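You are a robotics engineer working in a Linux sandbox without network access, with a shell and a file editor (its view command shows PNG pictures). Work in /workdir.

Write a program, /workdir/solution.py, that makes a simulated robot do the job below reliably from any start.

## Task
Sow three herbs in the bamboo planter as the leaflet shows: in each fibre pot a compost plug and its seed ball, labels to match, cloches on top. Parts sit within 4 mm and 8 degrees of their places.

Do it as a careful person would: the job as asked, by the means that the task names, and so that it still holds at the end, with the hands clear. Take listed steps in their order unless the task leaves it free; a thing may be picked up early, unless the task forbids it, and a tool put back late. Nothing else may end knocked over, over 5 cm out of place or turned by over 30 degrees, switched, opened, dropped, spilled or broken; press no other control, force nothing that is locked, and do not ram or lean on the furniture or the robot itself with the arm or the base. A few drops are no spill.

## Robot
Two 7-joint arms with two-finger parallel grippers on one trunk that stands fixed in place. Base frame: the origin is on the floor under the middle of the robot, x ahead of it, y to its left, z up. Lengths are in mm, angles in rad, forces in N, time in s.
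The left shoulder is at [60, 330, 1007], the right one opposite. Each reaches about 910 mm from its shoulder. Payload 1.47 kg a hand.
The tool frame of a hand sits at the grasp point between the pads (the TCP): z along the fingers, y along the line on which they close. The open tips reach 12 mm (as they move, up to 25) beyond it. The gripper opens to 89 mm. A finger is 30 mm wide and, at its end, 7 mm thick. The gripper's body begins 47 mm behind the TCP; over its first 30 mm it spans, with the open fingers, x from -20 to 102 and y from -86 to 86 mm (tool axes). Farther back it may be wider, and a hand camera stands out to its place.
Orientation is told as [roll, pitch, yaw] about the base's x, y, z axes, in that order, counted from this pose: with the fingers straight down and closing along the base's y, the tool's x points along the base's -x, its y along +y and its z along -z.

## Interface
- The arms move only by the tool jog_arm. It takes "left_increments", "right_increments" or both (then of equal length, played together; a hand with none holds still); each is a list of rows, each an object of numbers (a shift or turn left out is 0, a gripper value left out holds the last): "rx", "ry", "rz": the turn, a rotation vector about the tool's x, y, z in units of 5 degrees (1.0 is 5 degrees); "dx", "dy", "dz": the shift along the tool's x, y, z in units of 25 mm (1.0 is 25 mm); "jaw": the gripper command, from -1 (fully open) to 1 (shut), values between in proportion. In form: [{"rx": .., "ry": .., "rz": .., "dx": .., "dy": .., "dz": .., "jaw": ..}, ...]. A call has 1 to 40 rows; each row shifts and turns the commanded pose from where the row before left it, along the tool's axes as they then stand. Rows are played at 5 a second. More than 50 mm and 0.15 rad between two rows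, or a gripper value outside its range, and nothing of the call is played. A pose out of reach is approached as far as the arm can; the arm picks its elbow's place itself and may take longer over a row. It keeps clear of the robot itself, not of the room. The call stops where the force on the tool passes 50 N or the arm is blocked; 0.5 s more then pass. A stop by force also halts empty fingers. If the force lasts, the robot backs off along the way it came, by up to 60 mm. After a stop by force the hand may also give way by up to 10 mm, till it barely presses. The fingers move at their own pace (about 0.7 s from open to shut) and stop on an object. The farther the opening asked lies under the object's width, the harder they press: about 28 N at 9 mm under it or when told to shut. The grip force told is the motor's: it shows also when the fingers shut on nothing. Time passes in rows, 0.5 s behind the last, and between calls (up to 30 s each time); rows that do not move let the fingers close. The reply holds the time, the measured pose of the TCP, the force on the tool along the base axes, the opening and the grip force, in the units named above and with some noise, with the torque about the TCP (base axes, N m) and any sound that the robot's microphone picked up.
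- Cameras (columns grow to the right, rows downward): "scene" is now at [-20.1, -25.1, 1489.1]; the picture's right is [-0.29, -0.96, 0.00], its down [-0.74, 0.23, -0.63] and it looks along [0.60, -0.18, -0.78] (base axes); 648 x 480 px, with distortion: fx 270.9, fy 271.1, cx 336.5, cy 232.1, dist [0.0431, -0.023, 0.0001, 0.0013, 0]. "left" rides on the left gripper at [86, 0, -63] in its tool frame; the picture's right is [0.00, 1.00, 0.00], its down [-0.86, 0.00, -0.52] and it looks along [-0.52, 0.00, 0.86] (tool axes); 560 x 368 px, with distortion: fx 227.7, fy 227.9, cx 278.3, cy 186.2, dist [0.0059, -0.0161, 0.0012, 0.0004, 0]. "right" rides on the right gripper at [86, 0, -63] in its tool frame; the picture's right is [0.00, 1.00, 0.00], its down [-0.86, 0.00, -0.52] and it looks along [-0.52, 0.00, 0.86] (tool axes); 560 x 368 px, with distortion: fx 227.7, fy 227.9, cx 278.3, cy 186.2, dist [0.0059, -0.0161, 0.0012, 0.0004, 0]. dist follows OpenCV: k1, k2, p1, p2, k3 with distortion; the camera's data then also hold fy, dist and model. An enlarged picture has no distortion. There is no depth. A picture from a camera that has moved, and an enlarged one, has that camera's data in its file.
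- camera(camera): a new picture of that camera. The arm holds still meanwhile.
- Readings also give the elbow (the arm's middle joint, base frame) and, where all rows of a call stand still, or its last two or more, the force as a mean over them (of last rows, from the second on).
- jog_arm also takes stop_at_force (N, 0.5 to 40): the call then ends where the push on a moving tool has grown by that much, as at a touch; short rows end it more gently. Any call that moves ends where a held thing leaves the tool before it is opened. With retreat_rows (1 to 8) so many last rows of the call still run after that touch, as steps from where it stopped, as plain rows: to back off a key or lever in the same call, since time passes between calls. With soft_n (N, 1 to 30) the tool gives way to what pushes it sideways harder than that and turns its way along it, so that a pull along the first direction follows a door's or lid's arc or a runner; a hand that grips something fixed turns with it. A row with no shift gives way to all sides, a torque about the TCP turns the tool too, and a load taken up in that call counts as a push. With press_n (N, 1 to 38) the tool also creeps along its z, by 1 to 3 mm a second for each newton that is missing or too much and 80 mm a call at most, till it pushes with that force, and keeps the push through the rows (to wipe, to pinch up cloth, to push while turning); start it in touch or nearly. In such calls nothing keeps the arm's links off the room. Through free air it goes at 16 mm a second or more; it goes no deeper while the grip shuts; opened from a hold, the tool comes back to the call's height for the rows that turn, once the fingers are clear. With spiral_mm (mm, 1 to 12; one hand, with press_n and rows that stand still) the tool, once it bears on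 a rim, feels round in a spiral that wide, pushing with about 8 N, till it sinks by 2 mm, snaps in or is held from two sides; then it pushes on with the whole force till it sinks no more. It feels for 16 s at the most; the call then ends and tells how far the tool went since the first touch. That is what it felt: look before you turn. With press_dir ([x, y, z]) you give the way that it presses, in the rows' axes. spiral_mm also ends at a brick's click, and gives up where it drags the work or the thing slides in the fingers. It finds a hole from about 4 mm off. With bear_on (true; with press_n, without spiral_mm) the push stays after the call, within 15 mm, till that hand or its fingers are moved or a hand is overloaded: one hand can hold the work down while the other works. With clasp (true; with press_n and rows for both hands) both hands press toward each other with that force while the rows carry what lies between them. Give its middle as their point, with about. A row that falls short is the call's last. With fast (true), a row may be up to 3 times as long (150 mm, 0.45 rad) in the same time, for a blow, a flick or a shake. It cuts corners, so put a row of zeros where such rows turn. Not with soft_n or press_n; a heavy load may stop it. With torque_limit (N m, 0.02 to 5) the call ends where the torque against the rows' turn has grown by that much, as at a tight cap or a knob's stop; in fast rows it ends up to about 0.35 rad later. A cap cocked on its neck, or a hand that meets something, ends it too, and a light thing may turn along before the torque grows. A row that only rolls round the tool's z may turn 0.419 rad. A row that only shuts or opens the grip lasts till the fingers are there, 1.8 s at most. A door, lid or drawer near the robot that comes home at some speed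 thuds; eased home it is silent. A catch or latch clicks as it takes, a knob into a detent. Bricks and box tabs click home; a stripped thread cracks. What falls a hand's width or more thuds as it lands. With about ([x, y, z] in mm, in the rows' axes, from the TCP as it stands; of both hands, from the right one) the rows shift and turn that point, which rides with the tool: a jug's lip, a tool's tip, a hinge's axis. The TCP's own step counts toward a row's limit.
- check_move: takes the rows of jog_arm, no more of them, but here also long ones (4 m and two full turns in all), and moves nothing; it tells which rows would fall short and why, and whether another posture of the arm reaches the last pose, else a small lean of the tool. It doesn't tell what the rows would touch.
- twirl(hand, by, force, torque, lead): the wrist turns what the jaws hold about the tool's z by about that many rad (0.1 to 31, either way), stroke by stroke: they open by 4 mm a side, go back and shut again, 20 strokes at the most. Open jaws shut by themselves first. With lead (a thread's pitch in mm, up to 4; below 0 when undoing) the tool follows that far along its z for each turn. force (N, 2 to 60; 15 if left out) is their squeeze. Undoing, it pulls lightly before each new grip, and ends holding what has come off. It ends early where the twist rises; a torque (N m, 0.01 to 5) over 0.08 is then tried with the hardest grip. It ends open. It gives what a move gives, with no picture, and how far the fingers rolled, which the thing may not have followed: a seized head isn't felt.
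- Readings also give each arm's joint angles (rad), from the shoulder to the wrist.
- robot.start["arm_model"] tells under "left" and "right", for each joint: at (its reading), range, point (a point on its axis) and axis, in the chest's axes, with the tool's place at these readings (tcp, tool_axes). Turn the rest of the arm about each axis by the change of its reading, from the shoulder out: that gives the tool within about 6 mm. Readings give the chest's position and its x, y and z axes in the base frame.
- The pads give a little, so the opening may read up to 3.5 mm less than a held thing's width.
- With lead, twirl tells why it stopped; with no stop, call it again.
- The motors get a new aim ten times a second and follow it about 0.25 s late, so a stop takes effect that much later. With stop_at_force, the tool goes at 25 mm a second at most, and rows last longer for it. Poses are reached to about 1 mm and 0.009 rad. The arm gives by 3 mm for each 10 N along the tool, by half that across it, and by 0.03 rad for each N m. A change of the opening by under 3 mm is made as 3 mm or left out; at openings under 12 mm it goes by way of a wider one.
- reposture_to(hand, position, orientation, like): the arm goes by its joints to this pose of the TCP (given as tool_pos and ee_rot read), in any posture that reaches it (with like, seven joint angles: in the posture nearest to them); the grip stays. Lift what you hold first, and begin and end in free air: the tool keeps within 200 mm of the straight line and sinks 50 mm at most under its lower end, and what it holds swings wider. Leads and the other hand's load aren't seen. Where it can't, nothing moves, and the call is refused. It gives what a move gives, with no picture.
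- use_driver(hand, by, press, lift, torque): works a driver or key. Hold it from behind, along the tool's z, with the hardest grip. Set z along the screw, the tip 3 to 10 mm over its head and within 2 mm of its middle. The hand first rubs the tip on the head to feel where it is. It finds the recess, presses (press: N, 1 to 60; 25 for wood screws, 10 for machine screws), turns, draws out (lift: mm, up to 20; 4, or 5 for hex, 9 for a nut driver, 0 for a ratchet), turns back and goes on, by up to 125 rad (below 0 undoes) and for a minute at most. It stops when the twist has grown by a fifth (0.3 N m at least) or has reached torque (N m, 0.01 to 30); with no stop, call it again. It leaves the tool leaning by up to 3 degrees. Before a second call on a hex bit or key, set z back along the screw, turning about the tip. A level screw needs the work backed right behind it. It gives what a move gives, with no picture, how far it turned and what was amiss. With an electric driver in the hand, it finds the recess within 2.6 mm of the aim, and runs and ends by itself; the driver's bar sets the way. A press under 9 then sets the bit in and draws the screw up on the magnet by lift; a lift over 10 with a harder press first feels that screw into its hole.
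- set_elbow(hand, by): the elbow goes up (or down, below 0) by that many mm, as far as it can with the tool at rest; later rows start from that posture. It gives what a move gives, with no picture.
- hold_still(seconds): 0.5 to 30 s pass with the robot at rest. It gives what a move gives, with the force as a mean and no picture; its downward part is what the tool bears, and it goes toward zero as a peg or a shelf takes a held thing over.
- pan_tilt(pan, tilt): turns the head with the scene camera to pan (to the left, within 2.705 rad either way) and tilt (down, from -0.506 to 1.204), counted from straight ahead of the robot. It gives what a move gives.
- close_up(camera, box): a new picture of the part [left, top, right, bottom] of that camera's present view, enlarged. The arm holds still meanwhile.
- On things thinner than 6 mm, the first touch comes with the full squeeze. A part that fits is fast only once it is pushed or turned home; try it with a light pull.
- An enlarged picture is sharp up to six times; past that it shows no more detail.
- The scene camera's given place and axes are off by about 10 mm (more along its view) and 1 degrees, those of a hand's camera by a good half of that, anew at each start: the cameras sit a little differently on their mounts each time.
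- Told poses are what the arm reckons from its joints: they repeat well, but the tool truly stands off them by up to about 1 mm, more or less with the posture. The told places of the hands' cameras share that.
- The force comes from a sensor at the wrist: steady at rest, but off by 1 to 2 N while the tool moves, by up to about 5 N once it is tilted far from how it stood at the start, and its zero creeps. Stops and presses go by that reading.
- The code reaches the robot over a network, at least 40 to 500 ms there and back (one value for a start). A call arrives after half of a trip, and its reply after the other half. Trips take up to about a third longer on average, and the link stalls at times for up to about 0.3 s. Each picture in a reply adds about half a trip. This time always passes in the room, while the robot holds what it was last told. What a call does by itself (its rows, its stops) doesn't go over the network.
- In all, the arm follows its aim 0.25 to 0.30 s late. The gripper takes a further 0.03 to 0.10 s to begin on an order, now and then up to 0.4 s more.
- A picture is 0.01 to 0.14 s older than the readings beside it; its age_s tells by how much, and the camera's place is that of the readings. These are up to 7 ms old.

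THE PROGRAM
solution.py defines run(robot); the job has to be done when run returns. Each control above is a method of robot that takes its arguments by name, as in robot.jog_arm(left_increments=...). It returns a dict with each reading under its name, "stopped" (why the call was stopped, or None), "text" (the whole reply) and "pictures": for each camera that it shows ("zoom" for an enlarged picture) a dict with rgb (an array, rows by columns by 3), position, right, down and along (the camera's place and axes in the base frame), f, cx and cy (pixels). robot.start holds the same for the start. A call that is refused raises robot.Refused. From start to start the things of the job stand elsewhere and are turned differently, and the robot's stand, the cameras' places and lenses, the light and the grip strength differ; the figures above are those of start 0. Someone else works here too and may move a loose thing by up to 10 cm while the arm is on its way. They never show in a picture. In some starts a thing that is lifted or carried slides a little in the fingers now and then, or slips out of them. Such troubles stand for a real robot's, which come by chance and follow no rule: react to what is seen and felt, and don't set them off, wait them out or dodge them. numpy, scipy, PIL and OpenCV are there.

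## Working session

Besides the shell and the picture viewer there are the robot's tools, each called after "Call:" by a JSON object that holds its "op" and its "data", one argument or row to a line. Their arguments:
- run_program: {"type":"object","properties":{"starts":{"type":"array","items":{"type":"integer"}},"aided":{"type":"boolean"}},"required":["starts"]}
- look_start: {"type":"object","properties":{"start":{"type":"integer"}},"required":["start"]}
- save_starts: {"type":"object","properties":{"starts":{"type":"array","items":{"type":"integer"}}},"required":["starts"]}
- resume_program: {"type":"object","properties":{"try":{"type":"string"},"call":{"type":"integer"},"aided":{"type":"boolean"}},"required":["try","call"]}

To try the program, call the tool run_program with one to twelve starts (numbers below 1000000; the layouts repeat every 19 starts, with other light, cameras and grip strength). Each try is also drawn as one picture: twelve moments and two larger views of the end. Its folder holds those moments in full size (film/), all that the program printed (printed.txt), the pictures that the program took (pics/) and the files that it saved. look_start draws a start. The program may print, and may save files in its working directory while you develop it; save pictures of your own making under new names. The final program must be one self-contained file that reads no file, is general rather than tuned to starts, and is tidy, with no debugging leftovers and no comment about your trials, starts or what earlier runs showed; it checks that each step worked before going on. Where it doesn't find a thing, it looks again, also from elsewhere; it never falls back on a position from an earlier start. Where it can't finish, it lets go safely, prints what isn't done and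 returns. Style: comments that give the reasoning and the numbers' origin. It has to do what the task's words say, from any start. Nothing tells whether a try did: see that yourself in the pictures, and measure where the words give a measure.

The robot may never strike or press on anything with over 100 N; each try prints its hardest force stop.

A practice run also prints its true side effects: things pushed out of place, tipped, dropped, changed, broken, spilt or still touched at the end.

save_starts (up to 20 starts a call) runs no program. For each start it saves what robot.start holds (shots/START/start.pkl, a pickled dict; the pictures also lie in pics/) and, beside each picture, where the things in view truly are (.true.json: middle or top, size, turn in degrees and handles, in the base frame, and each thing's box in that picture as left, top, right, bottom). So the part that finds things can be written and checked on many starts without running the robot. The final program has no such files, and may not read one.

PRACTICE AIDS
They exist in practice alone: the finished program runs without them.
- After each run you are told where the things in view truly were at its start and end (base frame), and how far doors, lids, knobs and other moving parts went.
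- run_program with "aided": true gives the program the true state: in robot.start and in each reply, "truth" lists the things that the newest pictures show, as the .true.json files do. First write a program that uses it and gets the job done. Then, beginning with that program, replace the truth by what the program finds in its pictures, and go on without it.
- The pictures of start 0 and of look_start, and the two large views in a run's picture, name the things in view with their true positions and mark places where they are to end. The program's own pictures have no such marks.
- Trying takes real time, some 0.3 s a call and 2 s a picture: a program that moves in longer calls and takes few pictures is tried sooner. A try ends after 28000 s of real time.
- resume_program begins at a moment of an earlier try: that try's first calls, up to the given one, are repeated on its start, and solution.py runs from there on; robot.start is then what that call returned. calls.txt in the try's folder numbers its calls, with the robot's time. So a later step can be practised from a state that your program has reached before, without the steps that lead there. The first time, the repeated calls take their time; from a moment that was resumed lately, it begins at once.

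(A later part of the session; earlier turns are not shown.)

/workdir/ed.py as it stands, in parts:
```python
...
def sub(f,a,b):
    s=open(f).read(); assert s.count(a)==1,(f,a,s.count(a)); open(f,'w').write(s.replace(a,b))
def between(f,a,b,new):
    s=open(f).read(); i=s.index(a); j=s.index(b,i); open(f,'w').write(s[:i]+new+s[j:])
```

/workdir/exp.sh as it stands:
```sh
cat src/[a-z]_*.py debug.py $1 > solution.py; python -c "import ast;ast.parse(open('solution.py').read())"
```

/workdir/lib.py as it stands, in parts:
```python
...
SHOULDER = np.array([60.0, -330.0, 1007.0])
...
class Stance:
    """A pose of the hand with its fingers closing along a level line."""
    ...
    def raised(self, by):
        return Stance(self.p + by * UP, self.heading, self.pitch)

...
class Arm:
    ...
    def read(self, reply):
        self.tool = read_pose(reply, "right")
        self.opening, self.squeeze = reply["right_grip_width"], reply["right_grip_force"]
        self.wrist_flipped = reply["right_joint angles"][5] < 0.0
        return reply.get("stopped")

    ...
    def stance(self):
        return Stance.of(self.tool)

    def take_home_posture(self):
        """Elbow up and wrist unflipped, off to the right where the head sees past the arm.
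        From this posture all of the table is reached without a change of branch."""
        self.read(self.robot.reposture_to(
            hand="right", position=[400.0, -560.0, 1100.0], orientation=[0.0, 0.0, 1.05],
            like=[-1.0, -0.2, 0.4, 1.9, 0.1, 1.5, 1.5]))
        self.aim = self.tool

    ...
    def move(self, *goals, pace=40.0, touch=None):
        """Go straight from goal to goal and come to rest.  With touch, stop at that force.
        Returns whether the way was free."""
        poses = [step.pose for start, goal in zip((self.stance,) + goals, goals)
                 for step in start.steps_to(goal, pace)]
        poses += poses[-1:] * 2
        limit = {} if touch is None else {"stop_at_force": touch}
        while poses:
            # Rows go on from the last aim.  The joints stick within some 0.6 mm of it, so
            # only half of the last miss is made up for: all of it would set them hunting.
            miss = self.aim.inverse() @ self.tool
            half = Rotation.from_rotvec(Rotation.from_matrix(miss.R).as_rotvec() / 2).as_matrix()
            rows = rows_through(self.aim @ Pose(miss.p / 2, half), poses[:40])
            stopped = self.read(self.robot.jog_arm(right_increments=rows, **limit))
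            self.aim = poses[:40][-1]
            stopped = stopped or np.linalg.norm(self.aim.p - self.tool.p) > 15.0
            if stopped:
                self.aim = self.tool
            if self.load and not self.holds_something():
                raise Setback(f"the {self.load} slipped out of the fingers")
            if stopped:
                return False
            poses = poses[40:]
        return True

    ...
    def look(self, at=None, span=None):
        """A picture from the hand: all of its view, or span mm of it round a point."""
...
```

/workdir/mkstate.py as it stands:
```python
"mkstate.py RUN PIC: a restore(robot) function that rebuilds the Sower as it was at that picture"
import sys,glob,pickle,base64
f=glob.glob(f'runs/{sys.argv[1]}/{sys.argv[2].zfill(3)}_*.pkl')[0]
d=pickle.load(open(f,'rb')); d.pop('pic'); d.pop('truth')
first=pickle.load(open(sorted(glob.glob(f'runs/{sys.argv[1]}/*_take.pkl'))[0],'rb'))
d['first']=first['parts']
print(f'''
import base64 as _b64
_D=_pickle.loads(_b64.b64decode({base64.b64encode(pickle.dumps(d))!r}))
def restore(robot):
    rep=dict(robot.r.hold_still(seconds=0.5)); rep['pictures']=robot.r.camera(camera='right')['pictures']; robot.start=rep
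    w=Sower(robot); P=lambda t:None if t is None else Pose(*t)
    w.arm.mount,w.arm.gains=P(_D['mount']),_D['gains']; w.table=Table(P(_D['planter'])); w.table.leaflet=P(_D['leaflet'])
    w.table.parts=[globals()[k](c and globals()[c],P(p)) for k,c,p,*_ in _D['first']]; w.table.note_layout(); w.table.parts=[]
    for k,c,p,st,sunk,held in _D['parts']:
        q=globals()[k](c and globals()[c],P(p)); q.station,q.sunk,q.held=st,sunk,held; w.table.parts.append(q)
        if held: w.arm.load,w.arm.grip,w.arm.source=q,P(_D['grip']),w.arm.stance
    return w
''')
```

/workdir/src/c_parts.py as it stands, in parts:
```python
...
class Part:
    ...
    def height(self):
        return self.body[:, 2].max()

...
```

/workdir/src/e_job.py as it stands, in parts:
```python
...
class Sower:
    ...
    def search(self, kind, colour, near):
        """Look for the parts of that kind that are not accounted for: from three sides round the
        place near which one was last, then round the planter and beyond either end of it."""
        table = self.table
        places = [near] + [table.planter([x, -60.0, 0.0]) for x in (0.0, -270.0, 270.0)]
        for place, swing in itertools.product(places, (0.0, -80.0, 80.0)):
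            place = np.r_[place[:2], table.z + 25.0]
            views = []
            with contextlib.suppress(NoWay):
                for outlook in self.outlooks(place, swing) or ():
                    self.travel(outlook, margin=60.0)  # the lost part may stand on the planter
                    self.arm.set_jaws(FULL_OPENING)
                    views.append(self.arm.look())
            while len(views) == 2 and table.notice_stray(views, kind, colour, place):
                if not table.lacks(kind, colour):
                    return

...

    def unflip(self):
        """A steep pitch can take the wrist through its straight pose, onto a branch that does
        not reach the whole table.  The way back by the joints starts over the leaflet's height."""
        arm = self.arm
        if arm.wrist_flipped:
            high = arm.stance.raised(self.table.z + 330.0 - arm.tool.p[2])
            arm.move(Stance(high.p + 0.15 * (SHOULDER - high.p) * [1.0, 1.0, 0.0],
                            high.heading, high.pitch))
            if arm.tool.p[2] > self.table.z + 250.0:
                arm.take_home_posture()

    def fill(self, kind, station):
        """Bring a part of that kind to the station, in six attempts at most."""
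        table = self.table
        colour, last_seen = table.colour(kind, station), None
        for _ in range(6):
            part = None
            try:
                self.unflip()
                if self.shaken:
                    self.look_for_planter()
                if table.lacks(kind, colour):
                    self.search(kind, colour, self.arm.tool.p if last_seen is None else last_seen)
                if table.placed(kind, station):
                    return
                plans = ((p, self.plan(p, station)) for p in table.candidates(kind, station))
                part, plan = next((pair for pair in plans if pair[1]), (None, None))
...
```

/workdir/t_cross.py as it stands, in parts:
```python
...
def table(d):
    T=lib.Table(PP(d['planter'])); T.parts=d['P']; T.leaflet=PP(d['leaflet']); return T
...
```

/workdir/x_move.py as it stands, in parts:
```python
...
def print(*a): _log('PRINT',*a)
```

```bash
cd /workdir && grep -h "TRUE\|PLAN.*tilt [1-9]\|PRINT\|Trace" runs/057*/log.txt | sed 's/compost //; s/fibre //; s/\. / /g; s/  */ /g' | cut -c1-110
```

```text
[37 81s] PRINT set-up the pot is not where it was
[39 83s] TRUE []
[63 129s] PRINT placed True
[97 208s] TRUE [([515.0, -21.0, 769.0], 180)]
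[102 217s] PLAN pot 0 [515 -20 798.] Pot tilt 180 take 135 27 put 125 -36 [561 27 783.] False
[123 265s] PLAN pot 0 [600 -18 759.] Pot tilt 79 take 127 43 put 135 -36 [569 19 797.] False
[164 351s] PRINT placed True
[222 463s] TRUE [([446.0, 62.0, 761.0], 180)]
[227 472s] PLAN plug 1 [445 62 782.] Plug tilt 180 take 135 -30 put 136 33 [447 67 776.] False
[245 514s] PLAN plug 1 [426 91 754.] Plug tilt 80 take 134 -35 put 135 45 [441 72 786.] False
[279 588s] PRINT placed True
[315 660s] TRUE [([372.0, -11.0, 761.0], 180)]
[320 670s] PLAN plug 0 [372 -11 782.] Plug tilt 180 take 135 48 put 136 -15 [447 67 778.] False
[322 678s] PRINT Station 1: the hand was stopped on its way.
[331 698s] PLAN plug 0 [372 -11 782.] Plug tilt 180 take 135 30 put 136 -33 [449 65 776.] False
[349 739s] PLAN plug 0 [483 26 754.] Plug tilt 80 take 132 44 put 135 -36 [454 60 788.] False
[351 750s] PRINT Station 1: the hand was stopped on its way.
[352 750s] PRINT Station 1: the hand was stopped on its way.
[353 751s] PRINT Station 1: the hand was stopped on its way.
[354 752s] PRINT Station 1: the hand was stopped on its way.
[354 752s] PRINT placed False
[60 124s] PRINT set-up the pot is not where it was
[62 126s] TRUE [([540.0, -26.0, 764.0], 79)]
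[67 134s] PLAN pot 1 [555 -50 759.] Pot tilt 79 take 122 46 put 150 -33 [545 -28 798.] False
[94 197s] PRINT Station 2: the pot is not where it was.
[123 253s] PRINT placed True
[158 325s] TRUE [([396.0, -188.0, 769.0], 180)]
[163 333s] PLAN pot 0 [ 396 -188 798.] Pot tilt 180 take 135 39 put 122 -24 [536 -19 784.] False
[182 378s] PLAN pot 0 [564 -72 759.] Pot tilt 79 take 123 43 put 135 -36 [ 392 -176 798.] False
[220 456s] PRINT placed True
[270 552s] TRUE [([377.0, -80.0, 761.0], 180)]
[275 561s] PLAN plug 1 [377 -80 782.] Plug tilt 180 take 135 -30 put 129 33 [348 -92 776.] False
[293 601s] PLAN plug 1 [304 -45 754.] Plug tilt 80 take 134 -35 put 135 45 [342 -86 787.] False
[328 673s] PRINT placed True
[362 743s] TRUE [([433.0, -2.0, 761.0], 180)]
[367 752s] PLAN plug 0 [433 -2 782.] Plug tilt 180 take 135 -30 put 133 33 [466 55 776.] False
[385 791s] PLAN plug 0 [438 86 754.] Plug tilt 80 take 126 -35 put 135 45 [401 -13 787.] False
[427 874s] PRINT placed True
```

```bash
cd /workdir && awk -F'[][ ]' '($2>=321 && $2<=323)||($2>=350 && $2<=353)||($2>=35 && $2<=37)' runs/057_start3/log.txt | grep -v "jaws\|SEAT\|planter" | cut -c1-230; grep -h "STRAY True" runs/057_start3/log.txt | head -1;  awk -F'[][ ]' '($2>=58 && $2<=60)||($2>=88 && $2<=94)' runs/057_start8/log.txt | grep "fit\|PLAN\|STRAY T" | cut -c1-200
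```

```text
[35 79s]   move [ 412.9 -178.2  850.6] 135 -25.0 top 851 {'pace': 40.0} err [-0.   0.1  0.4] [-0.   0.1  0.2] q [-0.4  0.1  0.6  2.3  0.4  1.   0.8] F [0.5, 0.5, 0.1] 77.7 0.0 
[36 81s]   move [ 412.9 -178.2  841.5] 135 -25.0 top 841 {'pace': 10.0, 'touch': 8.0} err [-0.1  0.3  0.3] [-0.   0.1  0.2] q [-0.4  0.1  0.6  2.3  0.4  1.   0.8] F [0.4, 0.5, 0.2] 77.7 0.0 
[37 81s]   fit 14 fibre pot m 0.18 seen 1.00 d [ 1.39 -4.96 -0.03] tilt 0.0 | est-true [-55.21 -25.85  -0.77] tilt 0
[37 81s] PRINT set-up the fibre pot is not where it was
[322 678s]   move [322.6 -46.5 865.6] 135 48.0 top 940 {'pace': 40.0} err [17.6  1.8 74.4] [ 3.7  5.5 22.8] q [ 2.8  1.3 -1.8  2.5  0.7  0.9  0.8] F [-1.3, -0.1, 0.4] 59.9 0.1 STOPPED
[322 678s] PRINT Station 1: the hand was stopped on its way.
[323 684s]   move [ 614.9 -265.   948.8] 52 0 top 949 {'pace': 40.0} err [-0.5 -0.5 -1.8] [ 0.2  0.2 -0.1] q [ 1.1  0.8 -1.4  1.6  0.8  1.4  1.8] F [-1.0, 0.9, 0.3] 59.9 0.1 
[351 750s]   move [496.2 100.6 867.4] 132 44.0 top 940 {'pace': 40.0} err [-0.4 -2.5 72.9] [0.5 0.7 3.3] q [ 1.8  1.2 -1.4  1.4  0.4  1.3  1.4] F [-1.2, -0.3, 0.8] 59.9 0.2 STOPPED
[351 750s] PRINT Station 1: the hand was stopped on its way.
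[352 750s]   move [ 613.3 -266.8  948.8] 51 0 top 949 {'pace': 40.0} err [-117.7  364.7   -8.5] [-47.   -2.6  80.2] q [ 1.8  1.2 -1.4  1.4  0.4  1.3  1.4] F [-1.4, -0.3, 0.8] 59.9 0.1 STOPPED
[352 750s] PRINT Station 1: the hand was stopped on its way.
[353 751s]   move [ 613.3 -266.8  948.8] 51 0 top 949 {'pace': 40.0} err [-117.7  364.8   -8.5] [-47.   -2.6  80.2] q [ 1.8  1.2 -1.4  1.4  0.4  1.3  1.4] F [-1.2, -0.2, 0.8] 59.9 0.0 STOPPED
[353 751s] PRINT Station 1: the hand was stopped on its way.
[44 91s] STRAY True fibre pot Pot [ 461.77 -155.26  738.76] 0 None | est-true [-1.23 -1.26 -0.74] tilt 0
[60 124s]   fit 19 fibre pot m 0.54 seen 0.76 d [-1.18  0.32 -2.94] tilt 77.7 | est-true [-0.93  0.95 -1.18] tilt 79
[88 180s] STRAY True fibre pot Pot [541.7  -28.93 739.3 ] 0 None | est-true [-0.3  -1.93 -0.2 ] tilt 0
[88 180s] PLAN fibre pot 1 [542. -29. 739.] Pot tilt 0 take 135 0 put 135 0 [ 651. -223.  805.] True
[94 197s]   fit 29 fibre pot m 0.05 seen 0.95 d [ 2.39 -3.56 -2.07] tilt 0.1 | est-true [-14.   -55.11  -2.27] tilt 0
```

```bash
cd /workdir && python - <<'EOF'
import re,glob,numpy as np
def Q(f): return [(int(l[1:].split()[0]),np.array(re.search(r' q \[(.*?)\]',l)[1].split(),float),l) for l in open(f) if ' q [' in l]
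A=np.array([q for f in glob.glob('runs/043_*/log.txt')+glob.glob('runs/039_*/log.txt') for _,q,_ in Q(f)])
print('normal',A.min(0),A.max(0))
for f in sorted(glob.glob('runs/05[1-7]_*/log.txt')+glob.glob('runs/04[0-2]_*/log.txt')):
    L=Q(f); A=np.array([q for _,q,_ in L]); bad=[c for c,q,_ in L if q[2]<-0.5]
    if bad: print(f[5:-8],A.min(0)[:3],A.max(0)[:3],len(bad),bad[0],bad[-1],'stops',sum('STOPPED' in l and 'touch' not in l for _,_,l in L))
for c,q,l in Q('runs/057_start3/log.txt'):
    if 316<=c<=322 or c in(329,336,341,348): print(c,re.search(r'move (.*?) top',l)[1],q)
EOF
grep -h "reply" runs/057_start3/log.txt | tail -3 | cut -c1-250
```

```text
normal [-1.3 -0.9 -2.5  0.7 -2.9  0.2 -2. ] [2.8 1.3 2.  2.8 0.9 1.6 2.7]
040_start56 [-0.6 -0.3 -0.6] [0.6 1.2 1. ] 1 290 290 stops 0
041_start56 [-0.6 -1.4 -2.5] [2.9 0.9 1. ] 128 305 538 stops 0
042_start14 [-0.8 -0.5 -0.7] [1.6 1.  1. ] 9 262 571 stops 0
042_start9 [-1.4 -0.3 -1.2] [1.4 1.1 1.5] 6 333 346 stops 0
052_start63 [ 0.  -0.9 -2.3] [3.  0.8 0.5] 22 57 103 stops 0
056_start6 [-0.6 -1.7 -2.5] [3.1 1.1 1.1] 172 75 407 stops 7
057_start3 [-0.9 -0.6 -2.2] [3.1 1.6 1.6] 67 237 354 stops 5
316 [341.2  10.2 940.1] 226 20.0 [ 3.1  0.5 -2.2  2.5  0.6  0.6 -0.3]
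319 [391.5 -38.5 940.1] 226 20.0 [ 2.8  0.5 -2.1  2.5  0.7  0.7 -0.6]
322 [322.6 -46.5 865.6] 135 48.0 [ 2.8  1.3 -1.8  2.5  0.7  0.9  0.8]
336 [367.3  -6.1 826.9] 135 30.0 [ 2.3  1.1 -1.4  2.2  0.7  1.   1.3]
341 [449.3  64.6 809.9] 136 -33.0 [ 1.3  0.8 -0.9  1.7  1.2  1.4  0.7]
348 [469.5  34.8 940.1] 225 20.0 [ 1.9  0.2 -1.2  2.1  0.4  0.6 -0.3]
[291 614s]    reply ["stopped in row 11 (right hand): the force on the tool changed by as much as was asked; the commanded pose now lies on the row's line, as far along as the tool g"] [386.3, 26.3, 764.7] [-1.2, 0.1, 1.3] 44.4
[312 657s]    reply ["stopped in row 9 (right hand): the force on the tool changed by as much as was asked; the commanded pose now lies on the row's line, as far along as the tool go"] [371.7, -8.7, 767.5] [-1.2, 0.2, 1.0] 44.4
[342 727s]    reply ["stopped in row 10 (right hand): the force on the tool changed by as much as was asked; the commanded pose now lies on the row's line, as far along as the tool g"] [448.7, 65.2, 779.0] [-1.2, 1.3, 1.2] 42.9
```

```bash
cd /workdir && ls runs/057_start3/*.pkl | tail -1; (python mkstate.py 057_start3 $(ls runs/057_start3/*.pkl | tail -1 | sed 's/.*\///; s/_.*//'); cat <<'EOF'
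def _exp(robot):
    w=restore(robot); arm=w.arm
    def show(tag,rep): print(tag,np.round(rep['right_joint angles'],1),rep['right_elbow'],rep['right_tool_pos'],'L',rep['left_elbow'],(rep.get('stopped') or '')[:200])
    show('now',robot.hold_still(seconds=.5))
    print(arm.move(arm.stance.raised(20))); show('up',_S['rep'])
    rep=robot.set_elbow(hand='right',by=200.); arm.read(rep); arm.aim=arm.tool; show('elbow',rep)
    arm.wrist_flipped=True; w.unflip(); show('home',_S['rep'])
_run=_exp
EOF
) > x_tmp.py; sh exp.sh x_tmp.py
```

```text
runs/057_start3/087_search.pkl
```

Call:
{"op": "resume_program", "data": {
  "try": "057_start3",
  "call": 351,
  "aided": true
}}

```text
start 3: the program ran to its end; ended at 760 s after 7 calls; force stops 0; side effects: none; picture: runs/058_start3/film.png
truly, at the start (base frame, mm): bamboo planter middle [659.0, -210.0, 757.0], turned -38.0 degrees; fibre pot middle [410.0, -175.0, 769.0], turned -47.0 degrees; compost plug middle [315.0, -103.0, 761.0], turned -37.0 degrees; red seed ball middle [547.0, -287.0, 761.0], turned -28.0 degrees; red basil label middle [650.0, -374.0, 794.0], turned -42.0 degrees; clear cloche middle [742.0, -470.0, 780.0], turned -43.0 degrees; fibre pot middle [481.0, -95.0, 769.0], turned -35.0 degrees; compost plug middle [379.0, -71.0, 761.0], turned -55.0 degrees; yellow seed ball middle [459.0, -239.0, 761.0], turned -28.0 degrees; yellow dill label middle [687.0, -407.0, 794.0], turned -42.0 degrees; clear cloche middle [803.0, -366.0, 780.0], turned -19.0 degrees; fibre pot middle [565.0, 23.0, 769.0], turned -71.0 degrees; compost plug middle [448.0, 67.0, 761.0], turned -58.0 degrees; blue seed ball middle [503.0, -263.0, 761.0], turned -28.0 degrees; blue parsley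 label middle [613.0, -340.0, 794.0], turned -42.0 degrees; clear cloche middle [895.0, -510.0, 780.0], turned -22.0 degrees
truly, at the end (base frame, mm): bamboo planter middle [659.0, -210.0, 757.0], turned -38.0 degrees; fibre pot middle [652.0, -219.0, 777.0], turned -45.0 degrees; compost plug middle [470.0, 42.0, 759.0], turned 11.0 degrees; red seed ball middle [547.0, -287.0, 761.0], turned -28.0 degrees; red basil label middle [650.0, -374.0, 794.0], turned -42.0 degrees; clear cloche middle [742.0, -470.0, 780.0], turned -43.0 degrees; fibre pot middle [721.0, -274.0, 777.0], turned -34.0 degrees; compost plug middle [722.0, -274.0, 772.0], turned -88.0 degrees; yellow seed ball middle [459.0, -239.0, 761.0], turned -28.0 degrees; yellow dill label middle [687.0, -407.0, 794.0], turned -42.0 degrees; clear cloche middle [803.0, -366.0, 780.0], turned -19.0 degrees; fibre pot middle [583.0, -164.0, 777.0], turned -30.0 degrees; compost plug middle [652.0, -219.0, 772.0], turned 119.0 degrees; blue seed ball middle [503.0, -263.0, 761.0], turned -28.0 degrees; blue parsley label middle [613.0, -340.0, 794.0], turned -42.0 degrees; clear cloche middle [895.0, -510.0, 780.0], turned -22.0 degrees
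now [ 1.8  1.2 -1.4  1.4  0.4  1.3  1.4] [45.0, -52.0, 1112.8] [495.7, 98.1, 940.3] L [-22.0, 358.9, 1292.0] 
False
up [ 1.8  1.2 -1.4  1.4  0.4  1.3  1.4] [45.0, -52.0, 1112.8] [495.7, 98.1, 940.3] L [-22.0, 358.9, 1292.0] 
elbow [ 1.4  0.7 -0.5  1.4 -0.4  1.3  1.9] [125.1, -117.9, 1206.1] [494.9, 98.5, 941.2] L [-22.0, 358.9, 1292.0] 
home [-1.  -0.2  0.3  1.9  0.1  1.5  1.4] [62.0, -302.8, 1303.0] [399.4, -560.0, 1100.2] L [-22.0, 358.9, 1292.0]
```

```bash
cd /workdir && python - <<'EOF'
from ed import *
sub(D,'''        self.wrist_flipped = reply["right_joint angles"][5] < 0.0
''','''        joints = reply["right_joint angles"]
        self.twisted = joints[2] < -1.0 or joints[5] < 0.0  # upper arm rolled in, wrist flipped
''')
sub(D,'''            stopped = stopped or np.linalg.norm(self.aim.p - self.tool.p) > 15.0
            if stopped:
''','''            if not stopped and np.linalg.norm(self.aim.p - self.tool.p) > 15.0:
                # The arm also halts where its elbow nears the trunk; raising that frees it.
                stopped = True
                self.read(self.robot.set_elbow(hand="right", by=200.0))
            if stopped:
''')
between(E,'''    def unflip(self):''','''    def fill(self''','''    def untwist(self):
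        """A steep pitch can take the wrist through its straight pose, and work near the robot can
        do the same to the shoulder.  Neither branch reaches the whole table.  The way back by
        the joints starts over the leaflet's height."""
        arm = self.arm
        if arm.twisted:
            high = arm.stance.raised(self.table.z + 330.0 - arm.tool.p[2])
            arm.move(Stance(high.p + 0.15 * (SHOULDER - high.p) * [1.0, 1.0, 0.0],
                            high.heading, high.pitch))
            if arm.tool.p[2] > self.table.z + 250.0:
                with contextlib.suppress(self.robot.Refused):
                    arm.take_home_posture()

''')
s=open(E).read().replace('self.unflip()','self.untwist()'); open(E,'w').write(s)
sub(E,'''                    views.append(self.arm.look())
''','''                    views.append(self.arm.look())
            self.untwist()
''')
EOF
awk 'length>100' src/*.py; sed -n '/    def search(self/,/    def watch_planter/p;/    def fill(self/,/    def sow/p' src/e_job.py; (echo "_SAB={'fibre pot':1,'compost plug':2};_SEED=4;_LO=4;_HI=9;_STOP='seed ball'"; cat x_sab.py) > x_tmp.py; sh exp.sh x_tmp.py
```

```text
    def search(self, kind, colour, near):
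        """Look for the parts of that kind that are not accounted for: from three sides round the
        place near which one was last, then round the planter and beyond either end of it."""
        table = self.table
        places = [near] + [table.planter([x, -60.0, 0.0]) for x in (0.0, -270.0, 270.0)]
        for place, swing in itertools.product(places, (0.0, -80.0, 80.0)):
            place = np.r_[place[:2], table.z + 25.0]
            views = []
            with contextlib.suppress(NoWay):
                for outlook in self.outlooks(place, swing) or ():
                    self.travel(outlook, margin=60.0)  # the lost part may stand on the planter
                    self.arm.set_jaws(FULL_OPENING)
                    views.append(self.arm.look())
            self.untwist()
            while len(views) == 2 and table.notice_stray(views, kind, colour, place):
                if not table.lacks(kind, colour):
                    return

    def watch_planter(self, view):
    def fill(self, kind, station):
        """Bring a part of that kind to the station, in six attempts at most."""
        table = self.table
        colour, last_seen = table.colour(kind, station), None
        for _ in range(6):
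            part = None
            try:
                self.untwist()
                if self.shaken:
                    self.look_for_planter()
                if table.lacks(kind, colour):
                    self.search(kind, colour, self.arm.tool.p if last_seen is None else last_seen)
                if table.placed(kind, station):
                    return
                plans = ((p, self.plan(p, station)) for p in table.candidates(kind, station))
                part, plan = next((pair for pair in plans if pair[1]), (None, None))
                if part is None:
                    print(f"The hand finds no {kind(colour)} that it can get at.")
                    return
                self.take(part, plan.grip, plan.take.heading)
                if plan.seats:
                    self.put(part, station, plan.put.heading)
                    self.inspect(part, station)
                    if part.station == station:
                        return
                    continue
                self.set_down(part, plan.put)
            except Setback as setback:
                print(f"Station {station + 1}: {setback}.")
                self.let_go()
                self.shaken = True
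            if part is not None:  # only a new search tells how it has come to rest
                table.parts.remove(part)
                last_seen = self.arm.tool.p

    def sow(self):
```

Call:
{"op": "run_program", "data": {
  "starts": [2,6,12,14],
  "aided": true
}}

```text
start 2: the program ran to its end; ended at 485 s after 241 calls; force stops 0; side effects: none; picture: runs/059_start2/film.png
truly, at the start (base frame, mm): bamboo planter middle [650.0, -238.0, 757.0], turned -51.0 degrees; fibre pot middle [393.0, -155.0, 769.0], turned -65.0 degrees; compost plug middle [311.0, -63.0, 761.0], turned -13.0 degrees; red seed ball middle [531.0, -322.0, 761.0], turned -44.0 degrees; red basil label middle [626.0, -399.0, 794.0], turned -52.0 degrees; clear cloche middle [736.0, -513.0, 780.0], turned -48.0 degrees; fibre pot middle [475.0, -97.0, 769.0], turned -37.0 degrees; compost plug middle [407.0, -55.0, 761.0], turned -38.0 degrees; yellow seed ball middle [459.0, -253.0, 761.0], turned -44.0 degrees; yellow dill label middle [657.0, -438.0, 794.0], turned -52.0 degrees; clear cloche middle [848.0, -357.0, 780.0], turned -48.0 degrees; fibre pot middle [542.0, -25.0, 769.0], turned -34.0 degrees; compost plug middle [487.0, 55.0, 761.0], turned -9.0 degrees; blue seed ball middle [495.0, -288.0, 761.0], turned -44.0 degrees; blue parsley label middle [595.0, -360.0, 794.0], turned -52.0 degrees; clear cloche middle [867.0, -540.0, 780.0], turned -28.0 degrees
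truly, at the end (base frame, mm): bamboo planter middle [650.0, -238.0, 757.0], turned -51.0 degrees; fibre pot middle [585.0, -178.0, 777.0], turned -63.0 degrees; compost plug middle [643.0, -245.0, 772.0], turned -11.0 degrees; red seed ball middle [531.0, -322.0, 761.0], turned -44.0 degrees; red basil label middle [626.0, -399.0, 794.0], turned -52.0 degrees; clear cloche middle [736.0, -513.0, 780.0], turned -48.0 degrees; fibre pot middle [699.0, -314.0, 777.0], turned -32.0 degrees; compost plug middle [699.0, -313.0, 772.0], turned -62.0 degrees; yellow seed ball middle [459.0, -253.0, 761.0], turned -44.0 degrees; yellow dill label middle [657.0, -438.0, 794.0], turned -52.0 degrees; clear cloche middle [848.0, -357.0, 780.0], turned -48.0 degrees; fibre pot middle [642.0, -246.0, 777.0], turned -33.0 degrees; compost plug middle [587.0, -177.0, 772.0], turned -36.0 degrees; blue seed ball middle [495.0, -288.0, 761.0], turned -44.0 degrees; blue parsley label middle [595.0, -360.0, 794.0], turned -52.0 degrees; clear cloche middle [867.0, -540.0, 780.0], turned -28.0 degrees

start 6: the program ran to its end; ended at 2249 s after 792 calls; force stops 0; side effects: none; picture: runs/059_start6/film.png
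truly, at the start (base frame, mm): bamboo planter middle [642.0, -233.0, 757.0], turned -33.0 degrees; fibre pot middle [408.0, -159.0, 769.0], turned -52.0 degrees; compost plug middle [311.0, -74.0, 761.0], turned -54.0 degrees; red seed ball middle [523.0, -292.0, 761.0], turned -43.0 degrees; red basil label middle [611.0, -388.0, 794.0], turned -47.0 degrees; clear cloche middle [761.0, -519.0, 780.0], turned -35.0 degrees; fibre pot middle [469.0, -92.0, 769.0], turned -43.0 degrees; compost plug middle [375.0, -39.0, 761.0], turned -60.0 degrees; yellow seed ball middle [450.0, -224.0, 761.0], turned -43.0 degrees; yellow dill label middle [644.0, -425.0, 794.0], turned -47.0 degrees; clear cloche middle [900.0, -318.0, 780.0], turned -34.0 degrees; fibre pot middle [526.0, -19.0, 769.0], turned -56.0 degrees; compost plug middle [444.0, 28.0, 761.0], turned -14.0 degrees; blue seed ball middle [486.0, -258.0, 761.0], turned -43.0 degrees; blue parsley label middle [577.0, -351.0, 794.0], turned -47.0 degrees; clear cloche middle [893.0, -490.0, 780.0], turned -41.0 degrees
truly, at the end (base frame, mm): bamboo planter middle [642.0, -233.0, 757.0], turned -33.0 degrees; fibre pot middle [562.0, -194.0, 777.0], turned -34.0 degrees; compost plug middle [712.0, -290.0, 772.0], turned -52.0 degrees; red seed ball middle [523.0, -292.0, 761.0], turned -43.0 degrees; red basil label middle [611.0, -388.0, 794.0], turned -47.0 degrees; clear cloche middle [761.0, -519.0, 780.0], turned -35.0 degrees; fibre pot middle [635.0, -242.0, 777.0], turned -106.0 degrees; compost plug middle [637.0, -242.0, 772.0], turned -162.0 degrees; yellow seed ball middle [450.0, -224.0, 761.0], turned -43.0 degrees; yellow dill label middle [644.0, -425.0, 794.0], turned -47.0 degrees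; fibre pot middle [711.0, -290.0, 777.0], turned -55.0 degrees; compost plug middle [562.0, -194.0, 772.0], turned 165.0 degrees; blue seed ball middle [486.0, -258.0, 761.0], turned -43.0 degrees; blue parsley label middle [577.0, -351.0, 794.0], turned -47.0 degrees; clear cloche middle [893.0, -490.0, 780.0], turned -41.0 degrees; seed ball board middle [486.0, -258.0, 747.0], turned -43.0 degrees

start 12: the program ran to its end; ended at 418 s after 216 calls; force stops 0; side effects: none; picture: runs/059_start12/film.png
truly, at the start (base frame, mm): bamboo planter middle [644.0, -249.0, 757.0], turned -41.0 degrees; fibre pot middle [400.0, -137.0, 769.0], turned -49.0 degrees; compost plug middle [295.0, -88.0, 761.0], turned -31.0 degrees; red seed ball middle [525.0, -323.0, 761.0], turned -48.0 degrees; red basil label middle [632.0, -412.0, 794.0], turned -34.0 degrees; clear cloche middle [739.0, -503.0, 780.0], turned -41.0 degrees; fibre pot middle [482.0, -105.0, 769.0], turned -45.0 degrees; compost plug middle [360.0, -45.0, 761.0], turned -33.0 degrees; yellow seed ball middle [459.0, -248.0, 761.0], turned -48.0 degrees; yellow dill label middle [674.0, -440.0, 794.0], turned -34.0 degrees; clear cloche middle [831.0, -384.0, 780.0], turned -44.0 degrees; fibre pot middle [621.0, -14.0, 769.0], turned -32.0 degrees; compost plug middle [457.0, 19.0, 761.0], turned -32.0 degrees; blue seed ball middle [492.0, -285.0, 761.0], turned -48.0 degrees; blue parsley label middle [590.0, -385.0, 794.0], turned -34.0 degrees; clear cloche middle [836.0, -546.0, 780.0], turned -49.0 degrees
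truly, at the end (base frame, mm): bamboo planter middle [644.0, -249.0, 757.0], turned -41.0 degrees; fibre pot middle [636.0, -257.0, 777.0], turned -54.0 degrees; compost plug middle [637.0, -257.0, 772.0], turned -27.0 degrees; red seed ball middle [525.0, -323.0, 761.0], turned -48.0 degrees; red basil label middle [632.0, -412.0, 794.0], turned -34.0 degrees; clear cloche middle [739.0, -503.0, 780.0], turned -41.0 degrees; fibre pot middle [572.0, -199.0, 777.0], turned -44.0 degrees; compost plug middle [571.0, -198.0, 772.0], turned -150.0 degrees; yellow seed ball middle [459.0, -248.0, 761.0], turned -48.0 degrees; yellow dill label middle [674.0, -440.0, 794.0], turned -34.0 degrees; clear cloche middle [831.0, -384.0, 780.0], turned -44.0 degrees; fibre pot middle [703.0, -315.0, 777.0], turned -22.0 degrees; compost plug middle [703.0, -314.0, 772.0], turned -9.0 degrees; blue seed ball middle [492.0, -285.0, 761.0], turned -48.0 degrees; blue parsley label middle [590.0, -385.0, 794.0], turned -34.0 degrees; clear cloche middle [836.0, -546.0, 780.0], turned -49.0 degrees

start 14: the program ran to its end; ended at 524 s after 267 calls; force stops 0; side effects: none; picture: runs/059_start14/film.png
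truly, at the start (base frame, mm): bamboo planter middle [674.0, -219.0, 757.0], turned -29.0 degrees; fibre pot middle [417.0, -172.0, 769.0], turned -26.0 degrees; compost plug middle [321.0, -36.0, 761.0], turned -45.0 degrees; red seed ball middle [542.0, -309.0, 761.0], turned -39.0 degrees; red basil label middle [651.0, -395.0, 794.0], turned -42.0 degrees; clear cloche middle [748.0, -528.0, 780.0], turned -47.0 degrees; fibre pot middle [475.0, -86.0, 769.0], turned -42.0 degrees; compost plug middle [398.0, -57.0, 761.0], turned -59.0 degrees; yellow seed ball middle [464.0, -246.0, 761.0], turned -39.0 degrees; yellow dill label middle [688.0, -428.0, 794.0], turned -42.0 degrees; clear cloche middle [876.0, -348.0, 780.0], turned -37.0 degrees; fibre pot middle [580.0, -15.0, 769.0], turned -23.0 degrees; compost plug middle [440.0, 43.0, 761.0], turned -62.0 degrees; blue seed ball middle [503.0, -278.0, 761.0], turned -39.0 degrees; blue parsley label middle [614.0, -361.0, 794.0], turned -42.0 degrees; clear cloche middle [889.0, -485.0, 780.0], turned -30.0 degrees
truly, at the end (base frame, mm): bamboo planter middle [674.0, -219.0, 757.0], turned -29.0 degrees; fibre pot middle [594.0, -185.0, 777.0], turned -26.0 degrees; compost plug middle [669.0, -228.0, 772.0], turned -45.0 degrees; red seed ball middle [542.0, -309.0, 761.0], turned -39.0 degrees; red basil label middle [651.0, -395.0, 794.0], turned -42.0 degrees; clear cloche middle [748.0, -528.0, 780.0], turned -47.0 degrees; fibre pot middle [669.0, -227.0, 777.0], turned -75.0 degrees; compost plug middle [592.0, -185.0, 772.0], turned 164.0 degrees; yellow seed ball middle [464.0, -246.0, 761.0], turned -39.0 degrees; yellow dill label middle [688.0, -428.0, 794.0], turned -42.0 degrees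; clear cloche middle [876.0, -348.0, 780.0], turned -37.0 degrees; fibre pot middle [746.0, -271.0, 777.0], turned -17.0 degrees; compost plug middle [746.0, -271.0, 772.0], turned -149.0 degrees; blue seed ball middle [503.0, -278.0, 761.0], turned -39.0 degrees; blue parsley label middle [614.0, -361.0, 794.0], turned -42.0 degrees; clear cloche middle [889.0, -485.0, 780.0], turned -30.0 degrees
```

```bash
cd /workdir && python sm.py 059
```

```text
start12 n 15 pot:0.3/0 plug:1.8/1 centre 1 notdone 0
      27:SAB | 30:3: fibre pot slipped out of fingers. | 41:Pot [ 571 -198  746] 0 0 | 85:3: compost plug slipped out of fingers. | 96:Plug [ 568 -133  772] 0 | 124:SAB | 127:2: compost plug slipped out of fingers. | 138:Plug [ 387 -182  781] 180 | 174:Plug [254 -50 753] 80 | 192:Plug [298  -88 738] 0
start14 n 15 pot:1.9/0 plug:1.3/1 centre 0 notdone 0
      29:SAB | 32:3: fibre pot slipped out of fingers. | 43:Pot [ 671 -158  771] 0 | 74:2: fibre pot is not in fingers as it should be. | 87:Pot [470 -92 737] 0 | 133:SAB | 136:3: compost plug slipped out of fingers. | 147:Plug [ 419 -206  780] 180 | 171:Plug [406  25 737] 0 | 227:Plug [288  -1 753.  ] 80 | 246:Plug [323 -37 737] 0
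start2 n 15 pot:1.6/1 plug:1.1/1 centre 2 notdone 0
      27:SAB | 30:3: fibre pot slipped out of fingers. | 41:Pot [ 606 -223  773] 0 | 105:3: compost plug slipped out of fingers. | 116:Plug [ 531 -166  773] 0 | 148:SAB | 151:2: compost plug slipped out of fingers. | 162:Plug [546 -78 782] 180 | 198:Plug [478 -40 754] 80 | 216:Plug [314 -60 739] 0
start6 n 15 pot:0.7/0 plug:1.3/1 centre 2 notdone 0
      29:SAB | 32:3: fibre pot slipped out of fingers. | 152:2: hand was stopped on its way. | 165:Pot [ 360 -150   739] 0 | 223:2: planter is not where it was. | 236:Pot [ 359 -146  739] 0 | 290:2: hand was stopped on its way. | 303:Pot [ 361 -146  739] 0 | 361:2: planter is not where it was. | 374:Pot [ 360 -147  739] 0 | 542:Pot [ 358 -149  739] 0 | 581:Pot [ 642 -179  794] 79 | 604:Pot [ 438 -127  739] 0 | 631:SAB | 634:3: compost plug slipped out of fingers. | 645:Plug [544  38 782] 180 | 669:Plug [419 -25 754] 80 | 713:Plug [ 339 -113  754] 80 | 731:Plug [452 -28 739] 0 | 776:Plug [311 -75 739] 0
```

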